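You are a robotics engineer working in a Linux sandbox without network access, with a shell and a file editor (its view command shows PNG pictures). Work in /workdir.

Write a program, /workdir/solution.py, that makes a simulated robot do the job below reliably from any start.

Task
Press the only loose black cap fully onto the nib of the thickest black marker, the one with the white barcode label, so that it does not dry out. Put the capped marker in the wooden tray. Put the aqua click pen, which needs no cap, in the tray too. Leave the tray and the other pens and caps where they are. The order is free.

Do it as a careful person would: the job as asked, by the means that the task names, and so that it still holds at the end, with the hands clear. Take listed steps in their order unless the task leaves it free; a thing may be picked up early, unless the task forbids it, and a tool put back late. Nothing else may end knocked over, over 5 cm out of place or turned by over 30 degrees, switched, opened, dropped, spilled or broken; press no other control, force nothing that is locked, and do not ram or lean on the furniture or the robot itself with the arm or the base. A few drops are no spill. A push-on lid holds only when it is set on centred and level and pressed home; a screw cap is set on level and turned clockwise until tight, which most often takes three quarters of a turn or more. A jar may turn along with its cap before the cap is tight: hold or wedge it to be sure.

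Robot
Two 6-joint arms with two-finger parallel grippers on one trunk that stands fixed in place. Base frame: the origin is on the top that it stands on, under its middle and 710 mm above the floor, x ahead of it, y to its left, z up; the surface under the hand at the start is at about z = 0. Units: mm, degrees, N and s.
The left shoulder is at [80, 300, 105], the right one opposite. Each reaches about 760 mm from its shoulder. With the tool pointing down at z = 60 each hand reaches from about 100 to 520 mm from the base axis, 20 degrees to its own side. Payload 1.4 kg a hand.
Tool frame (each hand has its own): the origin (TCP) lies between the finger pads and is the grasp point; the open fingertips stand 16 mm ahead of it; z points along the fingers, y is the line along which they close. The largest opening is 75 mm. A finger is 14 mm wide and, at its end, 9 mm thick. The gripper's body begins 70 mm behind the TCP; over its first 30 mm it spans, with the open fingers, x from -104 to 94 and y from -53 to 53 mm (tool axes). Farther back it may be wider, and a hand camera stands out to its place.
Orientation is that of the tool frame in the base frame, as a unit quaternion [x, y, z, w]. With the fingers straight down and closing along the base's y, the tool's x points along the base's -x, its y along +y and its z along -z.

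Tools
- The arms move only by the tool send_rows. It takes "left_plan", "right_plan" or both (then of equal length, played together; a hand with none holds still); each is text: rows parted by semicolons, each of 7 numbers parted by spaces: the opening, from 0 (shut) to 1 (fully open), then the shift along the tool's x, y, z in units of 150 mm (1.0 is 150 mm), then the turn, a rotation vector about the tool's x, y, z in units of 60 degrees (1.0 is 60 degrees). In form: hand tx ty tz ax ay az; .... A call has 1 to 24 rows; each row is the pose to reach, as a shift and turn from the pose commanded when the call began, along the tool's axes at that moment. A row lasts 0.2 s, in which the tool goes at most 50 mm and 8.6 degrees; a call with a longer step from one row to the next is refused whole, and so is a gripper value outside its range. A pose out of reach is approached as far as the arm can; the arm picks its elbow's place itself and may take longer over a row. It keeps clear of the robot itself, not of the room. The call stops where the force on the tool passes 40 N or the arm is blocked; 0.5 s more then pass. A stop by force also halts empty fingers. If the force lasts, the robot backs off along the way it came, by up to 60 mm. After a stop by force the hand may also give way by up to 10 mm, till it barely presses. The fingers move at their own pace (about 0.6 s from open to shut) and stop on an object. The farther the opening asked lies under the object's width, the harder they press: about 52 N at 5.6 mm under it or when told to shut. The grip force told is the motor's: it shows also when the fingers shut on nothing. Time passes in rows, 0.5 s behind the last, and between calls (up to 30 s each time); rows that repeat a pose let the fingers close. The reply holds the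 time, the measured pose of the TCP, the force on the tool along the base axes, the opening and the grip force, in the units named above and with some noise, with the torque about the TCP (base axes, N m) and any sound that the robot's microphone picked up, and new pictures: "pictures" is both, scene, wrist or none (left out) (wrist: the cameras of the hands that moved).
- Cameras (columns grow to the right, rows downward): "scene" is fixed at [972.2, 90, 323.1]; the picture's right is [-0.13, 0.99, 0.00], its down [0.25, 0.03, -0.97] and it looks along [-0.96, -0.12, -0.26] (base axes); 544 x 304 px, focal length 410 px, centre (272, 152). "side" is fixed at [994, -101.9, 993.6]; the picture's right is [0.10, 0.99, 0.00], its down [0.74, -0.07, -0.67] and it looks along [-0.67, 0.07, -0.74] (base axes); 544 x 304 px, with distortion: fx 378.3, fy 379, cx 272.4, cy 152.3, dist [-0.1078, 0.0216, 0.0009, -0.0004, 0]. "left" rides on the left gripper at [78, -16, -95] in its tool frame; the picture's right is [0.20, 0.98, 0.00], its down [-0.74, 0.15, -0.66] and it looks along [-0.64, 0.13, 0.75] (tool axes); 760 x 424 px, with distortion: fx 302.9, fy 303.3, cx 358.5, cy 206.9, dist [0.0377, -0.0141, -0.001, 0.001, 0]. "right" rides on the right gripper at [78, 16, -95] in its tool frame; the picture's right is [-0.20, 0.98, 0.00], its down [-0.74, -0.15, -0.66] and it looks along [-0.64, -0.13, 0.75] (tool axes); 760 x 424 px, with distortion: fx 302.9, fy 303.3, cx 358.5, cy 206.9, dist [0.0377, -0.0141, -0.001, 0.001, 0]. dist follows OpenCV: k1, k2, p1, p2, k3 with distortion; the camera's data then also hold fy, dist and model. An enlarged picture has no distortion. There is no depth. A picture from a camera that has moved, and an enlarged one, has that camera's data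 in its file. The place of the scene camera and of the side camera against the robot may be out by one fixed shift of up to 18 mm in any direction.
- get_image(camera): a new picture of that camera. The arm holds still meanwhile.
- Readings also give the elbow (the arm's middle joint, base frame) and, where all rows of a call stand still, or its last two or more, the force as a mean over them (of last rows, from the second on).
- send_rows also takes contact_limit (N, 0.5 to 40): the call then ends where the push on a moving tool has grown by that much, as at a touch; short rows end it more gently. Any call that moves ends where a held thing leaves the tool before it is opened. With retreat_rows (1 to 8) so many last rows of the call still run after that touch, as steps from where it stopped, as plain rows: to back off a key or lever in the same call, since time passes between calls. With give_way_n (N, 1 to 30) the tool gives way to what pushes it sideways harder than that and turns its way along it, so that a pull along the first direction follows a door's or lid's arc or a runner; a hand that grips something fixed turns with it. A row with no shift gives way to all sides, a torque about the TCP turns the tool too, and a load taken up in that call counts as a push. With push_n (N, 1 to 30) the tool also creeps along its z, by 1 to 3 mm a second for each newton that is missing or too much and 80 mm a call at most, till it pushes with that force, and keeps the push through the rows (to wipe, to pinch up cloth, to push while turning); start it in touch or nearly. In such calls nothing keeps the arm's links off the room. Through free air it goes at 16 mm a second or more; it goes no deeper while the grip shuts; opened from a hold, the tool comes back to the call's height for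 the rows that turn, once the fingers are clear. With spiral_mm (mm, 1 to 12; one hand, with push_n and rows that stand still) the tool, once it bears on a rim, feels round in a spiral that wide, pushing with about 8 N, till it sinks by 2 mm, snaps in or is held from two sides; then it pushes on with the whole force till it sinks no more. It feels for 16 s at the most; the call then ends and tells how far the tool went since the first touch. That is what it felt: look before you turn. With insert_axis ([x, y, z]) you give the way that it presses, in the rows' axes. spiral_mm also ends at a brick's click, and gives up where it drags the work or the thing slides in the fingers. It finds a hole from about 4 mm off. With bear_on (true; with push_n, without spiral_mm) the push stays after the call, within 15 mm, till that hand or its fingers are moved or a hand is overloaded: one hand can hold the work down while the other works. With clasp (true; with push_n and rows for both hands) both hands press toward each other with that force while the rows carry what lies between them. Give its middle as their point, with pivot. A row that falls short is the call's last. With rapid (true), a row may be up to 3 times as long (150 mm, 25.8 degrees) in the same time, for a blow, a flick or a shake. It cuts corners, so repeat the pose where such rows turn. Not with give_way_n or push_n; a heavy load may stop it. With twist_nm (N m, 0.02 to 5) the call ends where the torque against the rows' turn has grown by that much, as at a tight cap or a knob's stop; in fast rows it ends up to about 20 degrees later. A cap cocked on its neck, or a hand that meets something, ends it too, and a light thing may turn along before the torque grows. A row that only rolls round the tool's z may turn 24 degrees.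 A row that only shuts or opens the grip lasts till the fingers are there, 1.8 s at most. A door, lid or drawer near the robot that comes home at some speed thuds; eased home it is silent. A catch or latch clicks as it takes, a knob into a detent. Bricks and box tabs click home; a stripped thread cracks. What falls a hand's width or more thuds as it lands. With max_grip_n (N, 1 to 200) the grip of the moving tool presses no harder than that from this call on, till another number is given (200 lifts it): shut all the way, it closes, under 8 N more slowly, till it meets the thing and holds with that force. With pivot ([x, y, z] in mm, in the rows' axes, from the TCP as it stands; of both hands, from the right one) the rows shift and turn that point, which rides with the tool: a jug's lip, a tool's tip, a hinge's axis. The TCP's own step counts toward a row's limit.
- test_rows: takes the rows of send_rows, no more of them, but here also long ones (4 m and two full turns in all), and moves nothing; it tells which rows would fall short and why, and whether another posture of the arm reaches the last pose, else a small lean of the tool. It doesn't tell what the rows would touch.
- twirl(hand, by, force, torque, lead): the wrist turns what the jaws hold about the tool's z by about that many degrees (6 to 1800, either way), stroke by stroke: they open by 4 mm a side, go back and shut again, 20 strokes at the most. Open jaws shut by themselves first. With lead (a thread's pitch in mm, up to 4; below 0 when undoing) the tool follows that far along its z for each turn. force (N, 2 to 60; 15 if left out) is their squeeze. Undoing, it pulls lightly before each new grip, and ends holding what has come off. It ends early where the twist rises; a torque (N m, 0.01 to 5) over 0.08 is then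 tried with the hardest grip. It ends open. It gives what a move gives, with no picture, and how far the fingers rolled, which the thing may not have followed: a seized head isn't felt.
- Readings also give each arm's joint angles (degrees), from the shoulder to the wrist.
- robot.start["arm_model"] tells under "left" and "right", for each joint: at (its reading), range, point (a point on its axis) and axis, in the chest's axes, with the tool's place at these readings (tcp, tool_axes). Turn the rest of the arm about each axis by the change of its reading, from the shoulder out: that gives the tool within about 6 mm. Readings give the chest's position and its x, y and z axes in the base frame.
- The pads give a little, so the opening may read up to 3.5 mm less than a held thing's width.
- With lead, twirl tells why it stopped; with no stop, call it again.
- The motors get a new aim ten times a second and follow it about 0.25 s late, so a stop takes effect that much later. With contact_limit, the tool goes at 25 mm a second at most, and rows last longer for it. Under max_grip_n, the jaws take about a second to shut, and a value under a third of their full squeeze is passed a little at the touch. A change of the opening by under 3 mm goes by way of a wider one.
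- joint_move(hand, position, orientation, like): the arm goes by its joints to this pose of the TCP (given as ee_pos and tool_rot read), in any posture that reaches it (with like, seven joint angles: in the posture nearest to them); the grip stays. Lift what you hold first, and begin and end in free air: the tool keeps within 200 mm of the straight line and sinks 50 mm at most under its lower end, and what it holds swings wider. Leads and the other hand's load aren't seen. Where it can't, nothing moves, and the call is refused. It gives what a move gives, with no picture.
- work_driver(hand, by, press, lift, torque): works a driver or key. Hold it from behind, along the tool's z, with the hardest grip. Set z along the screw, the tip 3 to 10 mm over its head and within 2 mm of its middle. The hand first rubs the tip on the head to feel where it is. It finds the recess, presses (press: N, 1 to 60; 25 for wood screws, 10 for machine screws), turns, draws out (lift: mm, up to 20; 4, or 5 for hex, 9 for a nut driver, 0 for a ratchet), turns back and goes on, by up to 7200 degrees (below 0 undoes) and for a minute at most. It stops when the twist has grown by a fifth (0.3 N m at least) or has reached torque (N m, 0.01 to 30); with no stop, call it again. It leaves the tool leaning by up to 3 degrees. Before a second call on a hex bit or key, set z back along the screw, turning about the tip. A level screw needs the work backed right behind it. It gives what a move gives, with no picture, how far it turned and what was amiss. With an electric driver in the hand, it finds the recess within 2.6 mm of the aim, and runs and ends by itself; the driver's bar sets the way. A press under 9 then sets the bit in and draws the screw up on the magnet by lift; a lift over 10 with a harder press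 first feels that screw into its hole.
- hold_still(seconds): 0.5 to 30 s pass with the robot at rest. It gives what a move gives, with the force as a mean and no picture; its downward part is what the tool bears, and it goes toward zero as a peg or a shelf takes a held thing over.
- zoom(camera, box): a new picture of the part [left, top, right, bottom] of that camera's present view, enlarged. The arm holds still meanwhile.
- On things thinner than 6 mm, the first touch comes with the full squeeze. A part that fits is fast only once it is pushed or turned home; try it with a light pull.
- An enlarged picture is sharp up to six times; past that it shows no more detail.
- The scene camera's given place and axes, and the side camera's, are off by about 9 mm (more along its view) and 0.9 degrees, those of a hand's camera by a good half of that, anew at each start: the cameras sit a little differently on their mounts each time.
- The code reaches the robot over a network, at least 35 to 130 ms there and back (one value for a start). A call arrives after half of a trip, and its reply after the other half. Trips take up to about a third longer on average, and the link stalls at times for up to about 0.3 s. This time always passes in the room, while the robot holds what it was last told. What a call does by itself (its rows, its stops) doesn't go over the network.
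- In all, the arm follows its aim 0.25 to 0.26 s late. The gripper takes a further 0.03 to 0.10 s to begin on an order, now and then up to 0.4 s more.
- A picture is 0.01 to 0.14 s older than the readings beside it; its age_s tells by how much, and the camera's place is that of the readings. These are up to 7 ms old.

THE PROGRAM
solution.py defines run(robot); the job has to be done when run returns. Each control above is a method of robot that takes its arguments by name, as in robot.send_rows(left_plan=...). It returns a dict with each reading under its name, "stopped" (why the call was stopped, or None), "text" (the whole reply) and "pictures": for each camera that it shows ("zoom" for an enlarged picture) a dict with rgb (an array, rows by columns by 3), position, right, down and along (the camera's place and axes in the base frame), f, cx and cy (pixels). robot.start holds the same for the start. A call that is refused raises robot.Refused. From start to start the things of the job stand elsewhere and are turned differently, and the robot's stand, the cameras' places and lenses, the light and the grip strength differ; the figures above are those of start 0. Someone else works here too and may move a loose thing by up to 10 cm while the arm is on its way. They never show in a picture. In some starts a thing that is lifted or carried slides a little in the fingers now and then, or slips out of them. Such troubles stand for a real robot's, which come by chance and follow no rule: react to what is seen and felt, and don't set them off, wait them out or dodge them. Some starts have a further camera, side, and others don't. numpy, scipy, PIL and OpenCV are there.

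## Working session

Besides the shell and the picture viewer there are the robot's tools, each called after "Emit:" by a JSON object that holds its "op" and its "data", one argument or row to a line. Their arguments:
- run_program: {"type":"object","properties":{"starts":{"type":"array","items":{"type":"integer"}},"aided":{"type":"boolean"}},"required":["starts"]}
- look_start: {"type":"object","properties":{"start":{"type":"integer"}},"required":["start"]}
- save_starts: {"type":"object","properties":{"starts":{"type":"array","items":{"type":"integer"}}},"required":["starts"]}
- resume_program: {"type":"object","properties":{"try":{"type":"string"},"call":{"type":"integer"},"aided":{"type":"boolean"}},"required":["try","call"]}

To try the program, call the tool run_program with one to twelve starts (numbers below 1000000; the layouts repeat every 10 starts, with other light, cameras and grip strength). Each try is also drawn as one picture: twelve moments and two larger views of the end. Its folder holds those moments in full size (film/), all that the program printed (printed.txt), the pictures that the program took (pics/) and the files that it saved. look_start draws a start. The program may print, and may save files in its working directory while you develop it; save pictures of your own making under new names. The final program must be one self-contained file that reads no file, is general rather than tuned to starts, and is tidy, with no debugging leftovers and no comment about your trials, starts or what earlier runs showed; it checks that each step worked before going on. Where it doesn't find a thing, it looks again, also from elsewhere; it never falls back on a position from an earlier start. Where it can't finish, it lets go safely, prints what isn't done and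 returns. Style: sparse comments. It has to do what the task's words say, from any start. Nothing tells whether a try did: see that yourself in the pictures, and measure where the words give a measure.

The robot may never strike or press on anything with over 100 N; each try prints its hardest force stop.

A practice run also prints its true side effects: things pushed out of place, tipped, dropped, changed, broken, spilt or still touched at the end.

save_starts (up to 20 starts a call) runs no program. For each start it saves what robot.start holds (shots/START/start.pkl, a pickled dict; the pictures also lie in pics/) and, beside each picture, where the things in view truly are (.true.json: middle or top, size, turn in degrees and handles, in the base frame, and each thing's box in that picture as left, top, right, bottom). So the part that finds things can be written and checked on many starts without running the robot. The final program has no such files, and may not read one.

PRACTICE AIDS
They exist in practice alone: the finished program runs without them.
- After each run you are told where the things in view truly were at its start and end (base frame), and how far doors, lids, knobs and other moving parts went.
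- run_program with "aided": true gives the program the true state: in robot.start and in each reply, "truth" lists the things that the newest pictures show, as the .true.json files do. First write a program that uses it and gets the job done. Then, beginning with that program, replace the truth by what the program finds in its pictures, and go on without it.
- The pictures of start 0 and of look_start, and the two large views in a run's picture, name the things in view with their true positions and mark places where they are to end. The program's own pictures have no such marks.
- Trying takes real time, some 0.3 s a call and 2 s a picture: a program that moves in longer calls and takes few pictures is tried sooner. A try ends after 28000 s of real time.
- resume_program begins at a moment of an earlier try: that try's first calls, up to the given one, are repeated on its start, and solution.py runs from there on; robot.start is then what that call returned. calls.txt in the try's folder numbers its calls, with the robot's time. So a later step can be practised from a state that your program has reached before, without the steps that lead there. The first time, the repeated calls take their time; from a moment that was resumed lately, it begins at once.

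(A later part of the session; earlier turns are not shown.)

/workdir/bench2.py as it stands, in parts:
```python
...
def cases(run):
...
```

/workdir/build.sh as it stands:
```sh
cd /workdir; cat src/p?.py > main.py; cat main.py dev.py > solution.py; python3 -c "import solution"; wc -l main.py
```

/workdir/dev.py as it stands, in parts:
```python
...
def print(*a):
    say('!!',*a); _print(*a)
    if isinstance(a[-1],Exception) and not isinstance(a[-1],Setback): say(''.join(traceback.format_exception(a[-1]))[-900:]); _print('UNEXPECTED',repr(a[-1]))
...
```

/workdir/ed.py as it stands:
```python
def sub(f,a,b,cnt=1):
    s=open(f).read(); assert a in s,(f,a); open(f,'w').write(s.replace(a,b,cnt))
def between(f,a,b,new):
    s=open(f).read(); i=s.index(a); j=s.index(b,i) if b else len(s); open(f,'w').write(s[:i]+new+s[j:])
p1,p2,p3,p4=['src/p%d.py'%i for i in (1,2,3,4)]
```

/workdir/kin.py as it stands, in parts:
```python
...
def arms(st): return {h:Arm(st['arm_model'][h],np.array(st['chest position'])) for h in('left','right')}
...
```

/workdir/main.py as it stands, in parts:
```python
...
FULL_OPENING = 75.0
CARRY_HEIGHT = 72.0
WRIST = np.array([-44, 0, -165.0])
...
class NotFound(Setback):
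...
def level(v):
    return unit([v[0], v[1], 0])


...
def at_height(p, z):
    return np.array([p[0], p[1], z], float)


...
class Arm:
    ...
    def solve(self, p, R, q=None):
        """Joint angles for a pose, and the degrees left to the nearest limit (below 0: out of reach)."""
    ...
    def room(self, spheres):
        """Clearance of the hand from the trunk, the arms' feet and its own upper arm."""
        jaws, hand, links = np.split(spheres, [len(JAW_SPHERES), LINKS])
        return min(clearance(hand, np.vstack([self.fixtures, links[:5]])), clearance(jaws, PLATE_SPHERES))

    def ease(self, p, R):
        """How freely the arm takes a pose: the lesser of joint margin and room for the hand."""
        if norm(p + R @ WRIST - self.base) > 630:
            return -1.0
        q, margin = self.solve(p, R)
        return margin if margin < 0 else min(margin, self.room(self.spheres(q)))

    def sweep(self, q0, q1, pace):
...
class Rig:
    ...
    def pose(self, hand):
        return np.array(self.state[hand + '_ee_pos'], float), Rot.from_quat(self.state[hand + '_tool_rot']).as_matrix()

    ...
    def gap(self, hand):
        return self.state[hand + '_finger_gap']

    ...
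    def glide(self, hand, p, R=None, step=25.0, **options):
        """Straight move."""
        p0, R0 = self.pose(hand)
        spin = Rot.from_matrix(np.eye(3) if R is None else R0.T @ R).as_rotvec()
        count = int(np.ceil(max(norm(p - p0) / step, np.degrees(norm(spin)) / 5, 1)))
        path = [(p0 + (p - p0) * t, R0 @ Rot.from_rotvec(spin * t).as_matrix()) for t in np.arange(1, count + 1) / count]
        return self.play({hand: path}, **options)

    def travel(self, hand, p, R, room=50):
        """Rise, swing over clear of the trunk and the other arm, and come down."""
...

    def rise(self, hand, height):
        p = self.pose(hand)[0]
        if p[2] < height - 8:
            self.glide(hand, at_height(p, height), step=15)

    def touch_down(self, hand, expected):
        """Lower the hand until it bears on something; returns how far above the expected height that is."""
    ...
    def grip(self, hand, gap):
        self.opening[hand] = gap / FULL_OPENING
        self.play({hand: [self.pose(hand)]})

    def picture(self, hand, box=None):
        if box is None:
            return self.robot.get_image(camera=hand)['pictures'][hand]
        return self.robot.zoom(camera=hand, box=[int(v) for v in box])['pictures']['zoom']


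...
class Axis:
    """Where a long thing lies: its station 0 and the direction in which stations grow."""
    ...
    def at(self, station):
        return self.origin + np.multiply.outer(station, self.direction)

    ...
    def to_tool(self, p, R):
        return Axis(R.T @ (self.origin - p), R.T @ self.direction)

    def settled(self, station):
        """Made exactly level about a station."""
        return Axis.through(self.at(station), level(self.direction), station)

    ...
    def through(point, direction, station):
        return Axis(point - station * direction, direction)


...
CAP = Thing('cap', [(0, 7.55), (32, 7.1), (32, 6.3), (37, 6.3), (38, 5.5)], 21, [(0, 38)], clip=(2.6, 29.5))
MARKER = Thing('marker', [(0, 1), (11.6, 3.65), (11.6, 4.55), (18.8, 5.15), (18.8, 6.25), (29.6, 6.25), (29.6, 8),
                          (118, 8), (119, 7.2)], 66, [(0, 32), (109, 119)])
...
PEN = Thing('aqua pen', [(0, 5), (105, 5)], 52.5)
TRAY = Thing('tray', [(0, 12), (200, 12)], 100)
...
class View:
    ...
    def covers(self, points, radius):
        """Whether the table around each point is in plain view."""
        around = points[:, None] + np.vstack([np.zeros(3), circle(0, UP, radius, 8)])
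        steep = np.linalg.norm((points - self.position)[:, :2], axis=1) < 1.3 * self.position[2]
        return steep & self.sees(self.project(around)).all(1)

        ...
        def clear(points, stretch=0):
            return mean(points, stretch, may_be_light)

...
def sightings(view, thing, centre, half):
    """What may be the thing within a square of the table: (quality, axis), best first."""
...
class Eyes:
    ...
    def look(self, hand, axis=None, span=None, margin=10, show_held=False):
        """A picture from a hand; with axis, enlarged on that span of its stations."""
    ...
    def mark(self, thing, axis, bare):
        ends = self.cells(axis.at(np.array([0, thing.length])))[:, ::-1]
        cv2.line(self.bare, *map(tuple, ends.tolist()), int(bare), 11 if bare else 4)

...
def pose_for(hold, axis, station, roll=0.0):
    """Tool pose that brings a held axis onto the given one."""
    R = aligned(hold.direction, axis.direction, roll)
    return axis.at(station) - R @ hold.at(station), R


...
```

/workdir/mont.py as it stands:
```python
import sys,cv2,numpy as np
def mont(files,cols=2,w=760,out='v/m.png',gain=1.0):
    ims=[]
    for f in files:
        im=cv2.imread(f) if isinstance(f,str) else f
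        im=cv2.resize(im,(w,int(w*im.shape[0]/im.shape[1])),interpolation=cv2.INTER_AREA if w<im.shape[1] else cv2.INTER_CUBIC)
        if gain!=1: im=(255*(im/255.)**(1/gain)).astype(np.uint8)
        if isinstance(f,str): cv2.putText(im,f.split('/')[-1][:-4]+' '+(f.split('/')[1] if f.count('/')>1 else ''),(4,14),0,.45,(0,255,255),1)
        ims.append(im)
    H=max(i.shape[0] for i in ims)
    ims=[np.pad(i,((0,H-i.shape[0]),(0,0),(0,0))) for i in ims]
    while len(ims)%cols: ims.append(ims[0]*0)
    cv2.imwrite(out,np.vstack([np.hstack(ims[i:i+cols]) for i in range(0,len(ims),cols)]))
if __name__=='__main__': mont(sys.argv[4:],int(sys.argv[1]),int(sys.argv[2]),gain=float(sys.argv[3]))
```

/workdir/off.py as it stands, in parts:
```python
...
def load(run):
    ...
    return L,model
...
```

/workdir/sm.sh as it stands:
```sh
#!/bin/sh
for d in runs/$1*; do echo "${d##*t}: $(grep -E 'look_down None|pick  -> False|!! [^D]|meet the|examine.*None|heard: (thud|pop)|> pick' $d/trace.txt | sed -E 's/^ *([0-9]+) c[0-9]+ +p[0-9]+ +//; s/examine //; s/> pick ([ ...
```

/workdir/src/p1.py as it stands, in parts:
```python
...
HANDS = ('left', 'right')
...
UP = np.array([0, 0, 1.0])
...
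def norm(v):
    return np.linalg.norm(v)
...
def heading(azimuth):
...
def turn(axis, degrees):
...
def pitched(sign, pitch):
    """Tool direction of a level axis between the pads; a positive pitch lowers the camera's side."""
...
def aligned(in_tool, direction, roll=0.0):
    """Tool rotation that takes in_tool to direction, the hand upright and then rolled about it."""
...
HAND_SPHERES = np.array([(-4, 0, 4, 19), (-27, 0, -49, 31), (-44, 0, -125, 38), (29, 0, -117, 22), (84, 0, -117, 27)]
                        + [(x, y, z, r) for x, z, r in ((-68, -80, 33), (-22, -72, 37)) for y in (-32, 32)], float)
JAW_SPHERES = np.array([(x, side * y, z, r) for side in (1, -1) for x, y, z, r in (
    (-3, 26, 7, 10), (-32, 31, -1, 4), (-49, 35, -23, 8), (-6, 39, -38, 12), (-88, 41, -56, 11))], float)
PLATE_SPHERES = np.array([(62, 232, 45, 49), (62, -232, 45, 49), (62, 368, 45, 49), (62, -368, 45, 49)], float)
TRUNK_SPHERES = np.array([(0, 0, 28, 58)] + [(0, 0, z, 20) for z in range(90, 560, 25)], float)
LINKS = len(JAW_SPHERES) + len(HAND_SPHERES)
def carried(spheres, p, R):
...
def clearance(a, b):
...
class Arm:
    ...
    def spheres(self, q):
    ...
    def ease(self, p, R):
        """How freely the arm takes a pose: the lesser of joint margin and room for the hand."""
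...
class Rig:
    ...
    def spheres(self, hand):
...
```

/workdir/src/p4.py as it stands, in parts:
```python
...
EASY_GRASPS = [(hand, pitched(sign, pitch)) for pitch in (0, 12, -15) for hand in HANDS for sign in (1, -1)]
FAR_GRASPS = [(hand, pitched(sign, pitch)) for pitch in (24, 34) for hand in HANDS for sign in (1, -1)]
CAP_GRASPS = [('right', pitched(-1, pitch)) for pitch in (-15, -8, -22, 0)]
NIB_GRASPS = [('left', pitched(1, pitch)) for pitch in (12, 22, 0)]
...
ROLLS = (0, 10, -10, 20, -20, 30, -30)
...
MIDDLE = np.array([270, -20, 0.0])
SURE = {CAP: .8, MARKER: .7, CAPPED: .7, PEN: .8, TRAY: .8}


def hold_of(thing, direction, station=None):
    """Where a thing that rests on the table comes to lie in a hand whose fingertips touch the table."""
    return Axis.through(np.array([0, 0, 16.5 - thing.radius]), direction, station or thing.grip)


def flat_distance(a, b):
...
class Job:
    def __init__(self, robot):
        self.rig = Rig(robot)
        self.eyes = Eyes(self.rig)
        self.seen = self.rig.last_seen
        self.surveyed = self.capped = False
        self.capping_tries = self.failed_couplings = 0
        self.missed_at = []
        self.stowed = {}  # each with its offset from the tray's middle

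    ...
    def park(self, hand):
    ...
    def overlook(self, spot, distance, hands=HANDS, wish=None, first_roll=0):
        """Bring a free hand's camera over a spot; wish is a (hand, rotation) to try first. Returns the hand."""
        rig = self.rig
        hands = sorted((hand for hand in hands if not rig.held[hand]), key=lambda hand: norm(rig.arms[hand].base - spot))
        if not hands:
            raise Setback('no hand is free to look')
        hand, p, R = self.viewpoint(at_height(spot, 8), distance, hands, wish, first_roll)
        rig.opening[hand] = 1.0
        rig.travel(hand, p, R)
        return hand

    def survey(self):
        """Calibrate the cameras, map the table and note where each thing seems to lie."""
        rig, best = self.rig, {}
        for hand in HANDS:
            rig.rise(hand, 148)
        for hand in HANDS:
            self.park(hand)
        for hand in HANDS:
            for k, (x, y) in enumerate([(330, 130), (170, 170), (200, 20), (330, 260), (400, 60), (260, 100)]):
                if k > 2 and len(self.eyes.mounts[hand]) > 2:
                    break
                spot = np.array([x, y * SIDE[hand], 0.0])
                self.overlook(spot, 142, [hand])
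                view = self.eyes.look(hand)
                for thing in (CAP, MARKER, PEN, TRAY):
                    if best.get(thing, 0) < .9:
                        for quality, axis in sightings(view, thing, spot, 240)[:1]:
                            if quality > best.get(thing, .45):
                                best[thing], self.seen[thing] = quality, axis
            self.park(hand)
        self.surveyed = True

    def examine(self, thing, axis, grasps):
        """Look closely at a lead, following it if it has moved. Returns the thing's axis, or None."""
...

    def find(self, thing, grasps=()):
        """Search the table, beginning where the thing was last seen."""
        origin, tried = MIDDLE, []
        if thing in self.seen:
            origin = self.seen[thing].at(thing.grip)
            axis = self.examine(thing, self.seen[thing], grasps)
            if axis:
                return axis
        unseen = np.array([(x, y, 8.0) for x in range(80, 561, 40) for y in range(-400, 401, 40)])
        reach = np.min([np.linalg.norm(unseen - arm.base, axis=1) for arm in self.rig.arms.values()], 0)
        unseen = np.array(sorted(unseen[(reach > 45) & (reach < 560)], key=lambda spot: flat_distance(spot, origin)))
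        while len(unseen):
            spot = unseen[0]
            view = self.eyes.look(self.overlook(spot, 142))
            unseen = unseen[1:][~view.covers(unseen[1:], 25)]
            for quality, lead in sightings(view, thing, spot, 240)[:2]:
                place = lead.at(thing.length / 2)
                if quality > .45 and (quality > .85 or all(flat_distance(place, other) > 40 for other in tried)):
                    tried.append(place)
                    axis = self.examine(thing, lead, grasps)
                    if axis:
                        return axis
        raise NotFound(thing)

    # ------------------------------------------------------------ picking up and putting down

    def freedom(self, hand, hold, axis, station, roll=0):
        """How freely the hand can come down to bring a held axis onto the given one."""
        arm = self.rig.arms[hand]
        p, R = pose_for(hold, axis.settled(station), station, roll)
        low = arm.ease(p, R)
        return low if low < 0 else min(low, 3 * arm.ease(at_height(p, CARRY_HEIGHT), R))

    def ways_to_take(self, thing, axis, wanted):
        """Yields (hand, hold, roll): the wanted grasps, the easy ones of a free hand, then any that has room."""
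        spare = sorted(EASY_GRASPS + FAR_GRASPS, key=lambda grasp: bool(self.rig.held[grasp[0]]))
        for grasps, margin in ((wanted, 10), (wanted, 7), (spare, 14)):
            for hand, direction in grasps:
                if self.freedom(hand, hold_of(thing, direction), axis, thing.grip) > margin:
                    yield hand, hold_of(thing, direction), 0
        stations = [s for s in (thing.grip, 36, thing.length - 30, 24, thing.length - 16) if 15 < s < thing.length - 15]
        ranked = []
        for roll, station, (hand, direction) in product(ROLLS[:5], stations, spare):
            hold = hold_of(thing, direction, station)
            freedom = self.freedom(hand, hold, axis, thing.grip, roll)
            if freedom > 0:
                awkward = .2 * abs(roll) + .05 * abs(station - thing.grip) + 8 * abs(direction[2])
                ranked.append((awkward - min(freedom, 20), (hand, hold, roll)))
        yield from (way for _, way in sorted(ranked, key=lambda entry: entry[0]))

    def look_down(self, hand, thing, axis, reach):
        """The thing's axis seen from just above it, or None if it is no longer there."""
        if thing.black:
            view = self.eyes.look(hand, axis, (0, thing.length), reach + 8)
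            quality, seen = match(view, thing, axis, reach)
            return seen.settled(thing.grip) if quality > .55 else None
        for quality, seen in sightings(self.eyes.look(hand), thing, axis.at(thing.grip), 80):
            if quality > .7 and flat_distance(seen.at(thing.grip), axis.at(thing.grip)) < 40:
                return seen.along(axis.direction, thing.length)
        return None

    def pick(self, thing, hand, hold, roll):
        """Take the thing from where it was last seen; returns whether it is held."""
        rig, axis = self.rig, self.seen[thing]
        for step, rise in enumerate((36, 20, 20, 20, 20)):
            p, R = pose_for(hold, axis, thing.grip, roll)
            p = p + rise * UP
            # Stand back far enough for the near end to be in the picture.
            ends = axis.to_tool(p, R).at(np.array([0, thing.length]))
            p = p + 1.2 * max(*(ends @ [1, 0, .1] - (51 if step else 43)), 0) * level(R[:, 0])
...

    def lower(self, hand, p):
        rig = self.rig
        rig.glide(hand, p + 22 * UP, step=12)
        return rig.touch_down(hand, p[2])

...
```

```bash
cd /workdir && cat > t50.py <<'EOF'
from off import *
from multiprocessing import Pool
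L,model=load('028_start44')
class R: start={**L[0]['state'],'arm_model':model}
job=Job(R); del L
rng=np.random.default_rng(2); cases=[]
noms=[(180,169)]*7+[(180,219),(130,169),(180,119)]
N=0
while N<500:
    c=np.array([*noms[rng.integers(10)],8.])+rng.uniform(55,100)*heading(rng.uniform(0,360))
    a=Axis.through(c,heading(90),61)
    if np.linalg.norm((a.at(np.linspace(0,119,30))-[60,300,8]),axis=1).min()<44: continue
    N+=1
    if c[0]<175: cases.append(a)
def best(a,fam,stop=8):
    b=(-99,)
    for hand in HANDS:
        arm=job.rig.arms[hand]
        for st,roll,yaw,pitch,sign,off in fam:
            Rr=aligned(pitched(sign,pitch),turn(UP,yaw)@a.direction,roll)
            p=a.at(st)-Rr@[0,off,8.5]
            H=carried(HAND_SPHERES,p,Rr); J=carried(JAW_SPHERES,p,Rr)
            if min(clearance(H,arm.fixtures),clearance(J,PLATE_SPHERES))<max(b[0],0) or (H[1:,2]-H[1:,3]).min()<-3: continue
            e=arm.ease(p,Rr)
            if e>b[0]: b=(e,hand[0],st,roll,yaw,pitch,sign,off)
            if e>stop: return b
    return b
P=(0,12,-15,24,34); S=(1,-1)
fams=[list(product((66,36,89,24,103),(0,10,-10,20,-20),(0,),P,S,(0,))),
 list(product((66,36,89,24,103),(0,),(0,),P+(-28,),S,(22,-22))),
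 list(product((22,110),(0,),(0,25,-25),P+(-28,),S,(18,-18))),
 list(product((22,110),(0,15,-15),(45,-45),P+(-28,),S,(0,))),
 list(product((22,110),(0,),(45,-45),P+(-28,),S,(14,-14))),
 list(product((12,),(0,),(0,25,-25,45,-45),P+(-28,),S,(0,18,-18))),]
def f(a):
    b=best(a,fams[0])
    return a.at(61)[:2].round(),[b]+([best(a,x) for x in fams[1:]] if b[0]<5 else [])
with Pool(2) as pool: res=pool.map(f,cases)
bad=[r for r in res if r[1][0][0]<5]
print(len(cases),len(bad),sum(r[1][0][0]<0 for r in res))
for k in range(1,len(fams)): print(k,[sum(r[1][k][0]>m for r in bad) for m in (0,4,8)])
for r in sorted(bad,key=lambda r:r[0][0]):
    if r[1][0][0]<0: print(r[0],[(round(b[0]),*b[2:]) if b[0]>0 else '-' for b in r[1][1:]])
EOF
time python3 t50.py 2>&1 | cut -c1-220 | head -50
```

```text
235 16 10
1 [np.int64(13), np.int64(13), np.int64(13)]
2 [np.int64(13), np.int64(12), np.int64(10)]
3 [np.int64(14), np.int64(13), np.int64(10)]
4 [np.int64(13), np.int64(9), np.int64(4)]
5 [np.int64(13), np.int64(13), np.int64(13)]
[103. 226.] [(9, 24, 0, 0, -28, 1, -22), (7, 22, 0, 0, -28, 1, -18), (10, 22, -15, 45, -15, 1, 0), (7, 22, 0, 45, -28, 1, 14), (12, 12, 0, 0, -28, 1, -18)]
[105. 253.] ['-', '-', (0, 22, -15, 45, -28, 1, 0), '-', '-']
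[111. 280.] ['-', '-', '-', '-', '-']
[117. 235.] [(11, 24, 0, 0, -28, 1, -22), (11, 22, 0, 0, -28, 1, -18), (13, 22, -15, 45, -28, 1, 0), (2, 22, 0, 45, -28, 1, 14), (15, 12, 0, 0, -28, 1, -18)]
[118. 269.] ['-', '-', '-', '-', '-']
[122. 236.] [(13, 24, 0, 0, -28, 1, -22), (12, 22, 0, 0, -28, 1, -18), (12, 22, -15, 45, -28, 1, 0), (1, 22, 0, 45, -28, 1, 14), (17, 12, 0, 0, -28, 1, -18)]
[124. 239.] [(12, 24, 0, 0, -28, 1, -22), (11, 22, 0, 0, -28, 1, -18), (11, 22, -15, 45, -28, 1, 0), (3, 22, 0, -45, -28, -1, 14), (8, 12, 0, 0, -15, 1, -18)]
[126. 244.] [(9, 24, 0, 0, -28, 1, -22), (8, 22, 0, 0, -28, 1, -18), (7, 22, -15, 45, -28, 1, 0), (3, 22, 0, -45, -28, -1, 14), (16, 12, 0, 0, -28, 1, -18)]
[129. 244.] [(11, 24, 0, 0, -28, 1, -22), (10, 22, 0, 0, -28, 1, -18), (7, 22, -15, 45, -28, 1, 0), (6, 22, 0, -45, -28, -1, 14), (11, 12, 0, 0, -15, 1, -18)]
[130. 245.] [(11, 24, 0, 0, -28, 1, -22), (10, 22, 0, 0, -28, 1, -18), (6, 22, -15, 45, -28, 1, 0), (6, 22, 0, -45, -28, -1, 14), (10, 12, 0, 0, -15, 1, -18)]
real	0m10.552s
user	0m17.137s
sys	0m0.359s
```

```bash
cd /workdir && cat > t51.py <<'EOF'
from off import *
from multiprocessing import Pool
L,model=load('028_start44')
class R: start={**L[0]['state'],'arm_model':model}
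job=Job(R); del L
cases=[(105,253,90),(111,280,90),(118,269,90),(115,248,90),(104,240,90),(65,-242,160),(130,290,90),(140,265,90)]
def f(c):
    rng=np.random.default_rng(0)
    a=Axis.through(np.array([c[0],c[1],8.]),heading(c[2]),60)
    out=[]
    for smin,ymax in ((20,0),(20,30),(8,0),(8,40)):
      b=(-99,)
      for i in range(4000):
        hand=HANDS[rng.integers(2)]; arm=job.rig.arms[hand]
        st=rng.choice([smin,112]); yaw=rng.uniform(-1,1)*ymax; pitch=rng.choice([-34,-28,-15,0,15,30,42]); sign=rng.choice([1,-1])
        roll,off=[(0,22),(0,-22),(0,0),(30,0),(-30,0),(15,0),(-15,0)][rng.integers(7)]
        off*=1-abs(yaw)/100
        Rr=aligned(pitched(sign,pitch),turn(UP,yaw)@a.direction,roll)
        p=a.at(st)-Rr@[0,off,8.5]
        H=carried(HAND_SPHERES,p,Rr); J=carried(JAW_SPHERES,p,Rr)
        if min(clearance(H,arm.fixtures),clearance(J,PLATE_SPHERES))<max(b[0],-5) or (H[1:,2]-H[1:,3]).min()<-6: continue
        e=arm.ease(p,Rr)
        if e==-1: continue
        if e>b[0]: b=(round(e,1),hand[0],int(st),roll,round(yaw),int(pitch),int(sign),round(off))
      out.append(b)
    return c,out
with Pool(2) as pool:
    for r in pool.map(f,cases): print(str(r).replace('np.float64',''))
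EOF
time python3 t51.py 2>&1 | cut -c1-260 | head -50; W=260 ./sm.sh 036_start1; grep -n -B6 -A3 'meet the' runs/036_start123/trace.txt | cut -c1-190 | head -50
```

```text
((105, 253, 90), [((-4.7), 'l', 20, 0, 0, -34, 1, -22), ((5.3), 'l', 20, -30, 27, -28, 1, 0), ((5.0), 'l', 8, 0, 0, -34, 1, -22), ((13.0), 'l', 8, -30, 30, -28, 1, 0)])
((111, 280, 90), [(-99,), (-99,), (-99,), ((-4.3), 'l', 8, -30, 30, -28, 1, 0)])
((118, 269, 90), [((-24.6), 'l', 112, 30, 0, 30, 1, 0), ((-3.2), 'l', 112, 30, -30, -28, -1, 0), ((-0.7), 'l', 8, 0, 0, -34, 1, -22), ((2.6), 'l', 8, -30, 30, -28, 1, 0)])
((115, 248, 90), [((4.7), 'l', 20, 0, 0, -34, 1, -22), ((6.4), 'l', 20, -30, 27, -28, 1, 0), ((13.7), 'l', 8, 0, 0, -34, 1, -22), ((17.5), 'l', 8, -30, 30, -28, 1, 0)])
((104, 240, 90), [((5.0), 'l', 20, 0, 0, -34, 1, -22), ((12.3), 'l', 20, -30, 27, -28, 1, 0), ((11.9), 'l', 8, 0, 0, -34, 1, -22), ((17.3), 'l', 8, -30, 23, -28, 1, 0)])
((65, -242, 160), [((7.9), 'l', 112, 15, 0, -34, -1, 0), ((8.3), 'l', 112, 15, -2, -28, -1, 0), ((7.9), 'r', 112, 15, 0, -34, -1, 0), ((8.1), 'l', 112, 15, -3, -28, -1, 0)])
((130, 290, 90), [((-3.0), 'l', 112, 30, 0, 30, 1, 0), ((1.5), 'r', 20, 30, -22, 15, -1, 0), ((-3.0), 'l', 112, 30, 0, 30, 1, 0), ((1.5), 'l', 112, 30, 35, -28, 1, 0)])
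((140, 265, 90), [((10.8), 'l', 20, 0, 0, -34, 1, -22), ((15.5), 'l', 112, 30, -30, -28, -1, 0), ((17.9), 'l', 8, 0, 0, -34, 1, -22), ((16.4), 'l', 8, 30, 37, -28, 1, 0)])
101: marker:l;cap:r;capped:r;aqua:l;aqua:r;
113: marker:l;MEET;MEET;MISS;!! the marker lies out of reach;!! the marker lies out of reach;!! the marker lies out of reach;!! the marker lies out of reach;!! the marker lies out of reach;!! the marker lies out of reach;!! the marker lies out of reach;!! the marke
123: marker:l;MEET;MEET;MEET;MISS;marker:l;MEET;MEET;!! the marker slipped from the left hand;marker:l;cap:r;capped:r;aqua:r;
18-   63 c30  p9      sightings marker [[0.96 Ax([125 100  14] az90 el-2)]]
19-   63 c31  p10     match [0.91 Ax([123  99  18] az90 el-2)]
20-   63 c31  p10     match [0.26 Ax([120 219  11] az-85 el4)]
21-   63 c31  p10    examine marker Ax([123  99  15] az90 el0)
22-   63 c31  p10   find  -> Ax([123  99  15] az90 el0)
23-   63 c31  p10   > pick marker left Ax([-24   0   8] az0 el-0) 0
24:   78 c34  p10     TEXT ["left hand out of reach, approached as far as the arm can: row 3 (row 3: the arm would meet the robot's body; short by 15.0 mm and 0.0 degrees)"]
25-   80 c35  p11     match [0.95 Ax([125 105  16] az90 el-4)]
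26-   80 c35  p11    look_down Ax([125 105  12] az90 el0)
27:   80 c36  p11     TEXT ["left hand out of reach, approached as far as the arm can: row 1 (row 1: the arm would meet the robot's body; short by 18.0 mm and 0.0 degrees)"]
28-   82 c37  p12     match [0.86 Ax([125 101  13] az90 el-2)]
29-   82 c37  p12    look_down Ax([125 101  10] az90 el0)
30:   82 c38  p12     TEXT ["left hand out of reach, approached as far as the arm can: row 3 (row 3: the arm would meet the robot's body; short by 9.0 mm and 0.0 degrees)"]
31-   84 c38  p12   pick  -> False
32-   84 c38  p12   > find marker [[left [ 1.   0.  -0.2]] [left [ 0.9  0.  -0.4]] [left [ 1.  0. -0.]]]
33-   97 c42  p13     sightings marker [[0.96 Ax([126 101  15] az90 el-2)]]
34-   97 c43  p14     match [0.88 Ax([125 100  17] az90 el-2)]
35-   97 c43  p14     match [0.28 Ax([119 220  26] az-92 el2)]
36-   97 c43  p14    examine marker Ax([125 100  15] az90 el0)
37-   97 c43  p14   find  -> Ax([125 100  15] az90 el0)
38-   97 c43  p14   > pick marker left Ax([-36   0   8] az0 el-0) 10
39:  112 c46  p14     TEXT ["left hand out of reach, approached as far as the arm can: row 3 (row 3: the arm would meet the robot's body; short by 8.0 mm and 0.0 degrees)"]
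40-  114 c47  p15     match [0.87 Ax([125 106  16] az90 el-4)]
41-  114 c47  p15    look_down Ax([125 106  12] az90 el0)
42:  114 c48  p15     TEXT ["left hand out of reach, approached as far as the arm can: row 1 (row 1: the arm would meet the robot's body; short by 15.0 mm and 0.0 degrees)"]
43-  116 c49  p16     match [0.82 Ax([125 101  12] az90 el-2)]
44-  116 c49  p16    look_down Ax([125 101   9] az90 el0)
45-  118 c51  p17     match [0.81 Ax([124 102  12] az90 el-1)]
real	0m34.785s
user	1m6.627s
sys	0m0.199s
```

```bash
cd /workdir && for d in runs/03[3-6]_start*3; do echo "$d: $(grep -E '> pick marker|meet the|pick  ->' $d/trace.txt | head -12 | sed -E 's/^.*> pick marker (l|r)[a-z]* Ax\(\[ *(-?[0-9]+) +[0-9-]+ +[0-9-]+\] az(-?[0-9]+) el(-?[0-9]+)\) (.*)/\1 \2 az\3 el\4 r\5/; s/.*TEXT.*short by ([0-9.]+).*/M\1/; s/.*pick  -> //' | tr '\n' ';')"; done; grep -l test_rows *.py | head; grep -rh "clear posture" runs/*/printed.txt | head -3 | cut -c1-500
```

```text
runs/034_start83: l -36 az0 el-0 r10;M8.0;M14.0;True;l -65 az0 el-12 r0;True;True;
runs/034_start93: l -36 az0 el-0 r10;M10.0;M15.0;True;l -65 az0 el-12 r0;True;True;True;True;
runs/035_start103: l -36 az0 el-0 r10;M9.0;M15.0;True;l -65 az0 el-12 r0;True;True;True;False;True;True;
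runs/036_start113: l -24 az0 el-0 r0;M17.0;M21.0;False;True;
runs/036_start123: l -24 az0 el-0 r0;M15.0;M18.0;M9.0;False;l -36 az0 el-0 r10;M8.0;M15.0;True;l -65 az0 el-12 r0;True;True;
```

```bash
cd /workdir && ls runs/036_start123 | head; sed -n '34,41p' runs/036_start123/calls.txt | cut -c1-330; cat > t52.py <<'EOF'
from off import *
L,model=load('036_start123')
class R: start={**L[0]['state'],'arm_model':model}
job=Job(R); arm=job.rig.arms['left']
for i in (11-1,12-1,15-1,16-1):
    st=L[i]['state']; p=np.array(st['left_ee_pos']); Rr=Rot.from_quat(st['left_tool_rot']).as_matrix()
    q=np.array(st['left_joint angles'])[arm.live]; S=arm.spheres(q)
    jaws,hand,links=np.split(S,[len(JAW_SPHERES),LINKS])
    print(p,q,'fix',clearance(hand,arm.fixtures).round(),'upper',clearance(hand,links[:5]).round(),'plate',clearance(jaws,PLATE_SPHERES).round(),'links-trunk',clearance(links,TRUNK_SPHERES).round())
print(arm.low,arm.high)
EOF
python3 t52.py
```

```text
calls.txt
film
film.png
log.pkl
pics
printed.txt
solution.py
trace.txt
34 79.6 s send_rows
35 79.7 s zoom
36 81.8 s send_rows
37 81.9 s zoom
38 83.7 s send_rows
39 88.9 s send_rows
40 94.4 s send_rows
41 97.2 s send_rows
[123.8 193.   75.2] [ 67.  -23.9 134.6  69.2  89.9 -23.1] fix 59.0 upper 2.0 plate 1.0 links-trunk 108.0
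[124.1 193.1  75.1] [ 67.  -23.6 134.5  69.2  90.1 -23.1] fix 59.0 upper 2.0 plate 1.0 links-trunk 108.0
[124.5 190.5  68.9] [ 58.8 -17.4 132.8  70.2  81.6 -31.6] fix 61.0 upper 14.0 plate 2.0 links-trunk 136.0
[124.9 190.7  68. ] [ 58.7 -17.4 133.   69.9  81.6 -31.6] fix 62.0 upper 14.0 plate 2.0 links-trunk 137.0
[-148.  -88.    2.  -88.    2. -118.] [173. 118. 175.  88. 178. 118.]
```

```bash
cd /workdir && cp main.py v/main_036.py && python3 - <<'EOF'
from ed import *
sub(p1,'''        if norm(p + R @ WRIST - self.base) > 630:
            return -1.0
        q, margin = self.solve(p, R)
        return margin if margin < 0 else min(margin, self.room(self.spheres(q)))
''','''        if norm(p + R @ WRIST - self.base) > 630 or clearance(carried(JAW_SPHERES, p, R), PLATE_SPHERES) < 0:
            return -1.0
        q, margin = self.solve(p, R)
        return margin if margin < 0 else min(margin, self.room(self.spheres(q)))

    def ease_from(self, p, R, back):
        """As ease, for coming down to a low pose; back is the step on that way that gains 1 mm of height."""
        ease = np.inf
        for height, weight in ((p[2], 1), (CARRY_HEIGHT, 3), (48, 3)):
            ease = min(ease, weight * self.ease(p + back * (height - p[2]), R))
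            if ease < 0:
                break
        return ease

    def way_down(self, p, R):
        """(ease, back) for a low pose: from straight above or, where that is cramped, along the fingers."""
        upright = self.ease_from(p, R, UP), UP
        if upright[0] > 10 or self.ease(p, R) < 0:
            return upright
        slanted = R[:, 2] / R[2, 2]
        return max(upright, (self.ease_from(p, R, slanted), slanted), key=lambda way: way[0])
''')
sub(p1,'''    def rise(self, hand, height):
        p = self.pose(hand)[0]
        if p[2] < height - 8:
            self.glide(hand, at_height(p, height), step=15)
''','''    def rise(self, hand, height, back=UP):
        p = self.pose(hand)[0]
        if p[2] < height - 8:
            self.glide(hand, p + back * (height - p[2]), step=15)
''')
sub(p4,'''CAP_GRASPS =''','''BACK_GRASPS = [(hand, pitched(sign, pitch)) for pitch in (-26, -33) for hand in HANDS for sign in (1, -1)]
CAP_GRASPS =''')
sub(p4,'MARKER: .7,','MARKER: .66,')
sub(p4,'''def hold_of(thing, direction, station=None):
    """Where a thing that rests on the table comes to lie in a hand whose fingertips touch the table."""
    return Axis.through(np.array([0, 0, 16.5 - thing.radius]), direction, station or thing.grip)
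''','''def hold_of(thing, direction, station=None, off_centre=0):
    """Where a thing that rests on the table lies between fingers whose tips touch the table."""
    return Axis.through(np.array([0, off_centre, 16.5 - thing.radius]), direction, station or thing.grip)
''')
between(p4,'    def freedom(','    def look_down','''    def freedom(self, hand, hold, axis, station, roll=0):
        """How freely the hand can come straight down to bring a held axis onto the given one."""
        return self.rig.arms[hand].ease_from(*pose_for(hold, axis.settled(station), station, roll), UP)

    def ways_to_take(self, thing, axis, wanted):
        """Yields (hand, hold, roll): the wanted grasps, the easy ones of a free hand, then any that has room."""
        spare = sorted(EASY_GRASPS + FAR_GRASPS, key=lambda grasp: bool(self.rig.held[grasp[0]]))
        for grasps, margin in ((wanted, 10), (wanted, 7), (spare, 14)):
            for hand, direction in grasps:
                if self.freedom(hand, hold_of(thing, direction), axis, thing.grip) > margin:
                    yield hand, hold_of(thing, direction), 0
        # Beside an arm's foot the hand leans away, or stands off so that one finger sweeps the thing in.
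        stances = [(roll, 0) for roll in ROLLS[:5]] + [(0, 22), (0, -22)]
        stations = [s for s in (thing.grip, 36, thing.length - 30, 20, thing.length - 12) if 11 < s < thing.length - 11]
        ranked = []
        for (roll, off_centre), station, (hand, direction) in product(stances, stations, spare + BACK_GRASPS):
            hold = hold_of(thing, direction, station, off_centre)
            ease = self.rig.arms[hand].way_down(*pose_for(hold, axis.settled(thing.grip), thing.grip, roll))[0]
            if ease > 0:
                awkward = .2 * abs(roll) + .2 * abs(off_centre) + .05 * abs(station - thing.grip) + 8 * abs(direction[2])
                ranked.append((awkward - min(ease, 20), (hand, hold, roll)))
        yield from (way for _, way in sorted(ranked, key=lambda entry: entry[0]))

''')
between(p4,'    def pick(','    def lower(','''    def hover(self, thing, hand, hold, roll, back):
        """Close in on the thing look by look; returns whether it is still there."""
        rig, axis = self.rig, self.seen[thing]
        for step, rise in enumerate((36, 20, 20, 20, 20)):
            p, R = pose_for(hold, axis, thing.grip, roll)
            p = p + rise * back
            # Stand back, as far as there is room, until the near end is in the picture.
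            ends = axis.to_tool(p, R).at(np.array([0, thing.length]))
            way = 1.2 * max(*(ends @ [1, 0, .1] - (51 if step else 43)), 0) * level(R[:, 0])
            p = next((p + share * way for share in (1, .7, .4) if rig.arms[hand].ease(p + share * way, R) > 7), p)
            play = (10 if step else 18) + abs(hold.origin[1])
            rig.opening[hand] = min(2 * (thing.radius + play) / FULL_OPENING, 1)
            if not step:
                rig.travel(hand, p + back * max(CARRY_HEIGHT - p[2], 0), R)
            rig.glide(hand, p, R)
            before, axis = axis, self.look_down(hand, thing, axis, 12 if step else 24)
            if axis is None:
                return False
            self.seen[thing] = axis
            if step and flat_distance(axis.at(thing.grip), before.at(thing.grip)) < 4:
                break
        return True

    def close_on(self, thing, hand, p, R):
        """Go down to the table at that pose and shut; returns whether the opening fits the thing."""
        rig = self.rig
        rig.glide(hand, p + 12 * UP, R, step=8)
        lower_finger = (thing.radius + 12) * abs(R[2, 1])
        if flat_distance(rig.pose(hand)[0], p) > 7 or rig.touch_down(hand, p[2] + lower_finger) > (8 if thing.black else 16):
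            return False
        if lower_finger > 2:
            rig.grip(hand, 2 * thing.radius + 5)
            rig.touch_down(hand, rig.pose(hand)[0][2])
        rig.grip(hand, 0)
        if 1.05 * thing.radius < rig.gap(hand) < 2 * thing.radius + (3.5 if thing is CAP else 1.2):
            return True
        rig.grip(hand, 2 * thing.radius + 20)
        return False

    def pick(self, thing, hand, hold, roll):
        """Take the thing from where it was last seen; returns whether it is held."""
        rig = self.rig
        back = rig.arms[hand].way_down(*pose_for(hold, self.seen[thing], thing.grip, roll))[1]
        if self.hover(thing, hand, hold, roll, back):
            if self.close_on(thing, hand, *pose_for(hold, self.seen[thing], thing.grip, roll)):
                rig.held[hand] = thing, Axis(hold.origin * [1, 0, 1], hold.direction)
                self.eyes.mark(thing, self.seen[thing], bare=True)
        rig.rise(hand, CARRY_HEIGHT, back)
        return bool(rig.held[hand])

''')
# leads
sub(p4,'''        self.missed_at = []
''','''        self.leads = {thing: [] for thing in SURE}
        self.missed_at = []
''')
sub(p4,"        rig, best = self.rig, {}\n","        rig = self.rig\n")
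between(p4,"                for thing in (CAP, MARKER, PEN, TRAY):\n                    if best","            self.park(hand)\n        self.surveyed",'''                for thing in (CAP, MARKER, PEN, TRAY):
                    self.leads[thing] += [lead for lead in sightings(view, thing, spot, 240)[:1] if lead[0] > .45]
''')
between(p4,'    def find(','    # ------------------------------------------------------------ picking','''    def search(self, thing, origin):
        """Yields (quality, axis) leads: those of the survey, then those of new looks outwards from the origin."""
        while self.leads[thing]:
            yield self.leads[thing].pop()
        unseen = np.array([(x, y, 8.0) for x in range(80, 561, 40) for y in range(-400, 401, 40)])
        reach = np.min([np.linalg.norm(unseen - arm.base, axis=1) for arm in self.rig.arms.values()], 0)
        unseen = np.array(sorted(unseen[(reach > 45) & (reach < 560)], key=lambda spot: flat_distance(spot, origin)))
        while len(unseen):
            spot = unseen[0]
            view = self.eyes.look(self.overlook(spot, 142))
            unseen = unseen[1:][~view.covers(unseen[1:], 25)]
            yield from sightings(view, thing, spot, 240)[:2]

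    def find(self, thing, grasps=()):
        """The thing's axis: where it was last seen, or else wherever a lead bears out."""
        origin, tried = MIDDLE, []
        if thing in self.seen:
            origin = self.seen[thing].at(thing.grip)
            axis = self.examine(thing, self.seen[thing], grasps)
            if axis:
                return axis
        for quality, lead in self.search(thing, origin):
            place = lead.at(thing.length / 2)
            if quality > .45 and sum(flat_distance(place, other) < 40 for other in tried) < (2 if quality > .85 else 1):
                tried.append(place)
                axis = self.examine(thing, lead, grasps)
                if axis:
                    self.leads[thing].clear()
                    return axis
        raise NotFound(thing)

''')
EOF
grep -n "surveyed = True" -B8 src/p4.py
```

```text
93-                if k > 2 and len(self.eyes.mounts[hand]) > 2:
94-                    break
95-                spot = np.array([x, y * SIDE[hand], 0.0])
96-                self.overlook(spot, 142, [hand])
97-                view = self.eyes.look(hand)
98-                for thing in (CAP, MARKER, PEN, TRAY):
99-                    self.leads[thing] += [lead for lead in sightings(view, thing, spot, 240)[:1] if lead[0] > .45]
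100-            self.park(hand)
101:        self.surveyed = True
```

```bash
cd /workdir && python3 - <<'EOF'
from ed import *
sub(p4,'''                    self.leads[thing] += [lead for lead in sightings(view, thing, spot, 240)[:1] if lead[0] > .45]
            self.park(hand)
''','''                    self.leads[thing] += sightings(view, thing, spot, 240)[:1]
            self.park(hand)
''')
between(p4,'    def search(','    # ------------------------------------------------------------ picking','''    def search(self, thing):
        """Yields (quality, axis) leads: where it was last seen, those of the survey, then those of new looks around."""
        known = [(1, self.seen[thing])] if thing in self.seen else []
        known += sorted(self.leads.pop(thing, []), key=lambda lead: -lead[0])
        yield from known[:1] + [lead for lead in known[1:] if lead[0] > .6]
        origin = known[0][1].at(thing.grip) if known else MIDDLE
        unseen = np.array([(x, y, 8.0) for x in range(80, 561, 40) for y in range(-400, 401, 40)])
        reach = np.min([np.linalg.norm(unseen - arm.base, axis=1) for arm in self.rig.arms.values()], 0)
        unseen = np.array(sorted(unseen[(reach > 45) & (reach < 560)], key=lambda spot: flat_distance(spot, origin)))
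        while len(unseen):
            spot = unseen[0]
            view = self.eyes.look(self.overlook(spot, 142))
            unseen = unseen[1:][~view.covers(unseen[1:], 25)]
            yield from sightings(view, thing, spot, 240)[:2]

    def find(self, thing, grasps=()):
        tried = []
        for quality, lead in self.search(thing):
            place = lead.at(thing.length / 2)
            if quality > .45 and sum(flat_distance(place, other) < 40 for other in tried) < (3 if quality > .85 else 1):
                tried.append(place)
                axis = self.examine(thing, lead, grasps)
                if axis:
                    return axis
        raise NotFound(thing)

''')
sub(p4,"        self.leads = {thing: [] for thing in SURE}\n","        self.leads = {}\n")
sub(p4,"self.leads[thing] += sightings(view, thing, spot, 240)[:1]","self.leads[thing] = self.leads.get(thing, []) + sightings(view, thing, spot, 240)[:1]")
EOF
sh build.sh; cat > t53.py <<'EOF'
from off import *
import time
L,model=load('028_start44')
class R: start={**L[0]['state'],'arm_model':model}
job=Job(R); del L
for c in [(130,169,90),(124,160,90),(115,248,90),(104,240,90),(130,200,90),(65,-242,160),(140,265,90),(105,253,90),(180,219,90),(150,230,90),(90,150,90),(60,150,90)]:
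    a=Axis.through(np.array([c[0],c[1],8.]),heading(c[2]),60); t=time.time()
    w=list(islice(job.ways_to_take(MARKER,a,NIB_GRASPS),2))
    out=[]
    for hand,hold,roll in w:
        e,b=job.rig.arms[hand].way_down(*pose_for(hold,a,66,roll)); s=-(hold.origin-[0,0,8.5])@hold.direction
        out.append('%s st%.0f off%.0f sg%d pitch%.0f roll%d e%.0f %s'%(hand[0],s,hold.origin[1],np.sign(hold.direction[0]),-np.degrees(np.arcsin(hold.direction[2]*np.sign(hold.direction[0]))),roll,e,'up' if b is UP else 'slant'))
    print(c,out,'%.1fs'%(time.time()-t))
EOF
head -12 off.py; python3 t53.py
```

```text
1570 main.py
import sys,pickle,glob,time,re
ns={}
exec(''.join(open('src/'+f).read() for f in sorted(__import__('os').listdir('src')) if f.endswith('.py')),globals())
from mont import mont
np.set_printoptions(precision=1,suppress=True,linewidth=200)
def load(run):
    L,model=pickle.load(open(glob.glob('runs/'+run+'*')[0]+'/log.pkl','rb'))
    for e in L: e['pic']={**e['cam'],'rgb':cv2.imdecode(e['jpg'],1)}
    return L,model
def rig_of(e,model):
    class R: start={**e['state'],'arm_model':model}
    return Rig(R)
(130, 169, 90) ['l st20 off0 sg1 pitch0 roll0 e19 up', 'l st36 off0 sg1 pitch0 roll10 e24 up'] 4.5s
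(124, 160, 90) ['l st20 off0 sg1 pitch0 roll0 e22 up', 'l st36 off0 sg1 pitch0 roll10 e24 up'] 4.6s
(115, 248, 90) ['l st20 off-22 sg1 pitch-33 roll0 e4 slant', 'l st20 off-22 sg1 pitch-26 roll0 e0 slant'] 0.4s
(104, 240, 90) ['l st20 off-22 sg1 pitch-33 roll0 e5 slant', 'l st20 off-22 sg1 pitch-26 roll0 e2 slant'] 0.3s
(130, 200, 90) ['l st36 off0 sg1 pitch-15 roll10 e21 up', 'l st20 off0 sg1 pitch-26 roll0 e22 up'] 2.8s
(65, -242, 160) ['l st107 off0 sg-1 pitch-26 roll10 e4 slant', 'l st107 off0 sg-1 pitch-33 roll10 e4 slant'] 0.9s
(140, 265, 90) ['l st20 off-22 sg1 pitch-33 roll0 e11 up', 'l st20 off-22 sg1 pitch-26 roll0 e8 up'] 2.2s
(105, 253, 90) [] 0.2s
(180, 219, 90) ['l st66 off0 sg1 pitch12 roll0 e12 up', 'l st66 off0 sg1 pitch0 roll0 e20 up'] 0.0s
(150, 230, 90) ['l st20 off0 sg1 pitch-26 roll0 e22 up', 'l st20 off0 sg1 pitch0 roll20 e24 up'] 4.4s
(90, 150, 90) ['l st20 off0 sg1 pitch0 roll10 e21 up', 'l st36 off0 sg1 pitch0 roll20 e21 up'] 4.5s
(60, 150, 90) ['r st20 off0 sg-1 pitch24 roll20 e20 up', 'r st36 off0 sg-1 pitch24 roll20 e19 up'] 4.7s
```

```bash
cd /workdir && python3 - <<'EOF'
from ed import *
sub(p4,".05 * abs(station - thing.grip)","((station - thing.grip) / 20) ** 2")
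EOF
sh build.sh; sed -n '18,42p' runs/036_start113/trace.txt | cut -c1-150; grep -n "slipped" -A12 runs/035_start69/trace.txt | cut -c1-140 | head -30
```

```text
1570 main.py
   64 c34  p10     match [0.28 Ax([117 219  28] az-93 el1)]
   64 c34  p10    examine marker Ax([121  99  17] az89 el0)
   64 c34  p10   find  -> Ax([121  99  17] az89 el0)
   64 c34  p10   > pick marker left Ax([-24   0   8] az0 el-0) 0
   80 c37  p10     TEXT ["left hand out of reach, approached as far as the arm can: row 3 (row 3: the arm would meet the robot's body; short by 17.0 m
   81 c38  p11     match [0.90 Ax([124 106  16] az90 el-2)]
   81 c38  p11    look_down Ax([124 106  13] az90 el0)
   81 c39  p11     TEXT ["left hand out of reach, approached as far as the arm can: row 1 (row 1: the arm would meet the robot's body; short by 21.0 m
   84 c40  p12     match [0.91 Ax([124 106  16] az90 el-2)]
   84 c40  p12    look_down Ax([124 106  13] az90 el0)
   88 c42  p12     glide True z=19.3 F=[0.2, -1.1, 2.0]
   88 c42  p12    touch_down -2.6 z=19.3 F=[0.2, -1.1, 2.0]
   90 c43  p12    grip left 0 gap 0.2 f 40
   91 c44  p12    grip left 36 gap 35.9 f 0
   92 c45  p12   pick  -> False
   92 c45  p12   > find marker [[left [ 1.   0.  -0.2]] [left [ 0.9  0.  -0.4]] [left [ 1.  0. -0.]]]
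  101 c48  p13     sightings marker [[0.95 Ax([108 178  15] az90 el-2)]]
  109 c50  p14     sightings marker [[0.95 Ax([110 178  15] az90 el-2)]]
  109 c51  p15     match [0.87 Ax([110 177  17] az90 el-2)]
  109 c51  p15     match [0.27 Ax([109 300  23] az-88 el0)]
  109 c51  p15    examine marker Ax([110 177  15] az90 el0)
  109 c51  p15   find  -> Ax([110 177  15] az90 el0)
  109 c51  p15  !! Setback: the marker lies out of reach
  109 c51  p15  > recover the marker lies out of reach
  109 c51  p15  > put_cap_on 
44:   97 c55  p14  !! Setback: the marker slipped from the left hand
45:   97 c55  p14  > recover the marker slipped from the left hand
46-   98 c56  p14   grip left 40 gap 39.5 f 0
47-   98 c56  p14  > put_cap_on 1
48-   98 c56  p14   > find marker [[left [ 1.   0.  -0.2]] [left [ 0.9  0.  -0.4]] [left [ 1.  0. -0.]]]
49-  101 c59  p15     sightings marker [[0.71 Ax([254  63   1] az8 el1)]]
50-  108 c62  p16     sightings marker [[0.38 Ax([359 134   8] az-175 el0)]]
51-  108 c62  p16    examine marker None
52-  117 c66  p17    sightings marker [[0.56 Ax([275  59  15] az161 el1)]]
53-  124 c69  p18     sightings marker [[0.42 Ax([356 119   8] az-180 el0)]]
54-  128 c71  p19     sightings marker [[0.46 Ax([418 219   8] az170 el0)]]
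55-  133 c73  p20     sightings marker [[0.40791163 Ax([333 125   8] az60 el0)]]
56-  139 c76  p21     sightings marker [[0.53 Ax([412 223   8] az165 el0)]]
57-  145 c79  p22     sightings marker [[0.43250373 Ax([404 256   8] az110 el0)]]
```

Emit:
{"op": "resume_program", "data": {
  "try": "runs/036_start113",
  "call": 45
}}

```text
start 113: the program crashed; ended at 1139 s after 562 calls; force stops 0; side effects: none; picture: runs/037_start113/film.png
truly, at the start (base frame, mm): thick black marker middle [130.0, 169.0, 8.0], turned -180.0 degrees; wooden pen tray middle [387.0, -165.0, 12.0], turned -32.0 degrees; aqua click pen middle [410.0, 64.0, 5.0], turned -160.0 degrees; pen holder middle [427.0, 376.0, 51.0], turned -83.0 degrees; black brush pen middle [323.0, 284.0, 5.0], turned -98.0 degrees; black double marker middle [317.0, 272.0, 5.0], turned -99.0 degrees; phone stand middle [402.0, -423.0, 37.0], turned -114.0 degrees; peach gel pen middle [296.0, 265.0, 5.0], turned -99.0 degrees; black sign pen middle [307.0, 239.0, 5.0], turned -99.0 degrees; grey twin-tip pen middle [287.0, 256.0, 4.0], turned -100.0 degrees; olive gel pen middle [283.0, 329.0, 4.0], turned -94.0 degrees; grey rollerball pen middle [284.0, 365.0, 5.0], turned -92.0 degrees; long double marker cap middle [252.0, 283.0, 6.0], turned 81.0 degrees; white gel pen cap middle [290.0, 156.0, 4.0], turned -90.0 degrees; pen button middle [391.0, 117.0, 4.0], slid to -0.0 (shut 0.0, open 5.0); long red twin marker cap middle [312.0, 134.0, 5.0], turned -88.0 degrees
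truly, at the end (base frame, mm): thick black marker middle [115.0, 248.0, 9.0], turned -180.0 degrees; wooden pen tray middle [387.0, -165.0, 12.0], turned -32.0 degrees; aqua click pen middle [410.0, 64.0, 5.0], turned -160.0 degrees; short red twin marker cap middle [208.0, 130.0, 4.0], turned 92.0 degrees; short grey twin marker cap middle [210.0, 124.0, 11.0], turned 92.0 degrees; white gel pen middle [236.0, 156.0, 4.0], turned -90.0 degrees; frosted gel pen middle [250.0, 181.0, 4.0], turned -97.0 degrees; short fine liner cap middle [206.0, 101.0, 4.0], turned 90.0 degrees; blue gel pen middle [240.0, 114.0, 9.0], turned -89.0 degrees; red gel pen middle [243.0, 120.0, 4.0], turned -88.0 degrees; black charcoal pencil middle [258.0, 141.0, 4.0], turned -88.0 degrees; broad pen nib middle [226.0, 266.0, 4.0], turned to 0.0 degrees (shut 0.0, open 2.0); short black twin marker cap middle [208.0, 82.0, 4.0], turned 90.0 degrees; red twin marker middle [273.0, 132.0, 5.0], turned -88.0 degrees; black gel pen middle [248.0, 92.0, 4.0], turned -90.0 degrees; grey twin marker middle [274.0, 126.0, 11.0], turned -88.0 degrees
truly, parts that move: pen button slides from 0 (shut) to 5 (open) mm: -0 at the start, -0 to -0 on the way, -0 at the end; broad pen nib turns from 0 (shut) to 2 (open) degrees: 0 at the start, 0 to 0 on the way, 0 at the end
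Setback: the marker could not be picked up
Setback: the marker could not be picked up
Setback: the marker could not be picked up
Setback: the marker could not be picked up
Traceback (most recent call last):
  File "solution.py", line 1643, in run
    try: _run(robot)
         ~~~~^^^^^^^
  File "solution.py", line 1562, in run
    job.work()
    ~~~~~~~~^^
  File "solution.py", line 1513, in work
    self.put_cap_on()
    ~~~~~~~~~~~~~~~^^
  File "solution.py", line 1596, in g
    try: r=f(*a,**k)
           ~^^^^^^^^
  File "solution.py", line 1380, in put_cap_on
    self.fetch(thing, grasps)
    ~~~~~~~~~~^^^^^^^^^^^^^^^
  File "solution.py", line 1341, in fetch
    if self.pick(thing, hand, hold, roll):
       ~~~~~~~~~^^^^^^^^^^^^^^^^^^^^^^^^^
  File "solution.py", line 1596, in g
    try: r=f(*a,**k)
           ~^^^^^^^^
  File "solution.py", line 1294, in pick
    if self.close_on(thing, hand, *pose_for(hold, self.seen[thing], thing.grip, roll)):
       ~~~~~~~~~~~~~^^^^^^^^^^^^^^^^^^^^^^^^^^^^^^^^^^^^^^^^^^^^^^^^^^^^^^^^^^^^^^^^^^
  File "solution.py", line 1276, in close_on
    rig.glide(hand, p + 12 * UP, R, step=8)
    ~~~~~~~~~^^^^^^^^^^^^^^^^^^^^^^^^^^^^^^
  File "solution.py", line 1596, in g
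    try: r=f(*a,**k)
           ~^^^^^^^^
  File "solution.py", line 263, in glide
    return self.play({hand: path}, **options)
           ~~~~~~~~~^^^^^^^^^^^^^^^^^^^^^^^^^
  File "solution.py", line 250, in play
    self.note(self.robot.send_rows(**plans, **options))
    ~~~~~~~~~^^^^^^^^^^^^^^^^^^^^^^^^^^^^^^^^^^^^^^^^^^
  File "solution.py", line 1616, in note
    if NCALL[0]>560: raise KeyboardInterrupt('call budget of the trial')
                     ^^^^^^^^^^^^^^^^^^^^^^^^^^^^^^^^^^^^^^^^^^^^^^^^^^^
KeyboardInterrupt: call budget of the trial

During handling of the above exception, another exception occurred:

Traceback (most recent call last):
  File "solution.py", line 1644, in run
    except KeyboardInterrupt: raise RuntimeError('call budget of the trial')
                              ^^^^^^^^^^^^^^^^^^^^^^^^^^^^^^^^^^^^^^^^^^^^^^
RuntimeError: call budget of the trial
```

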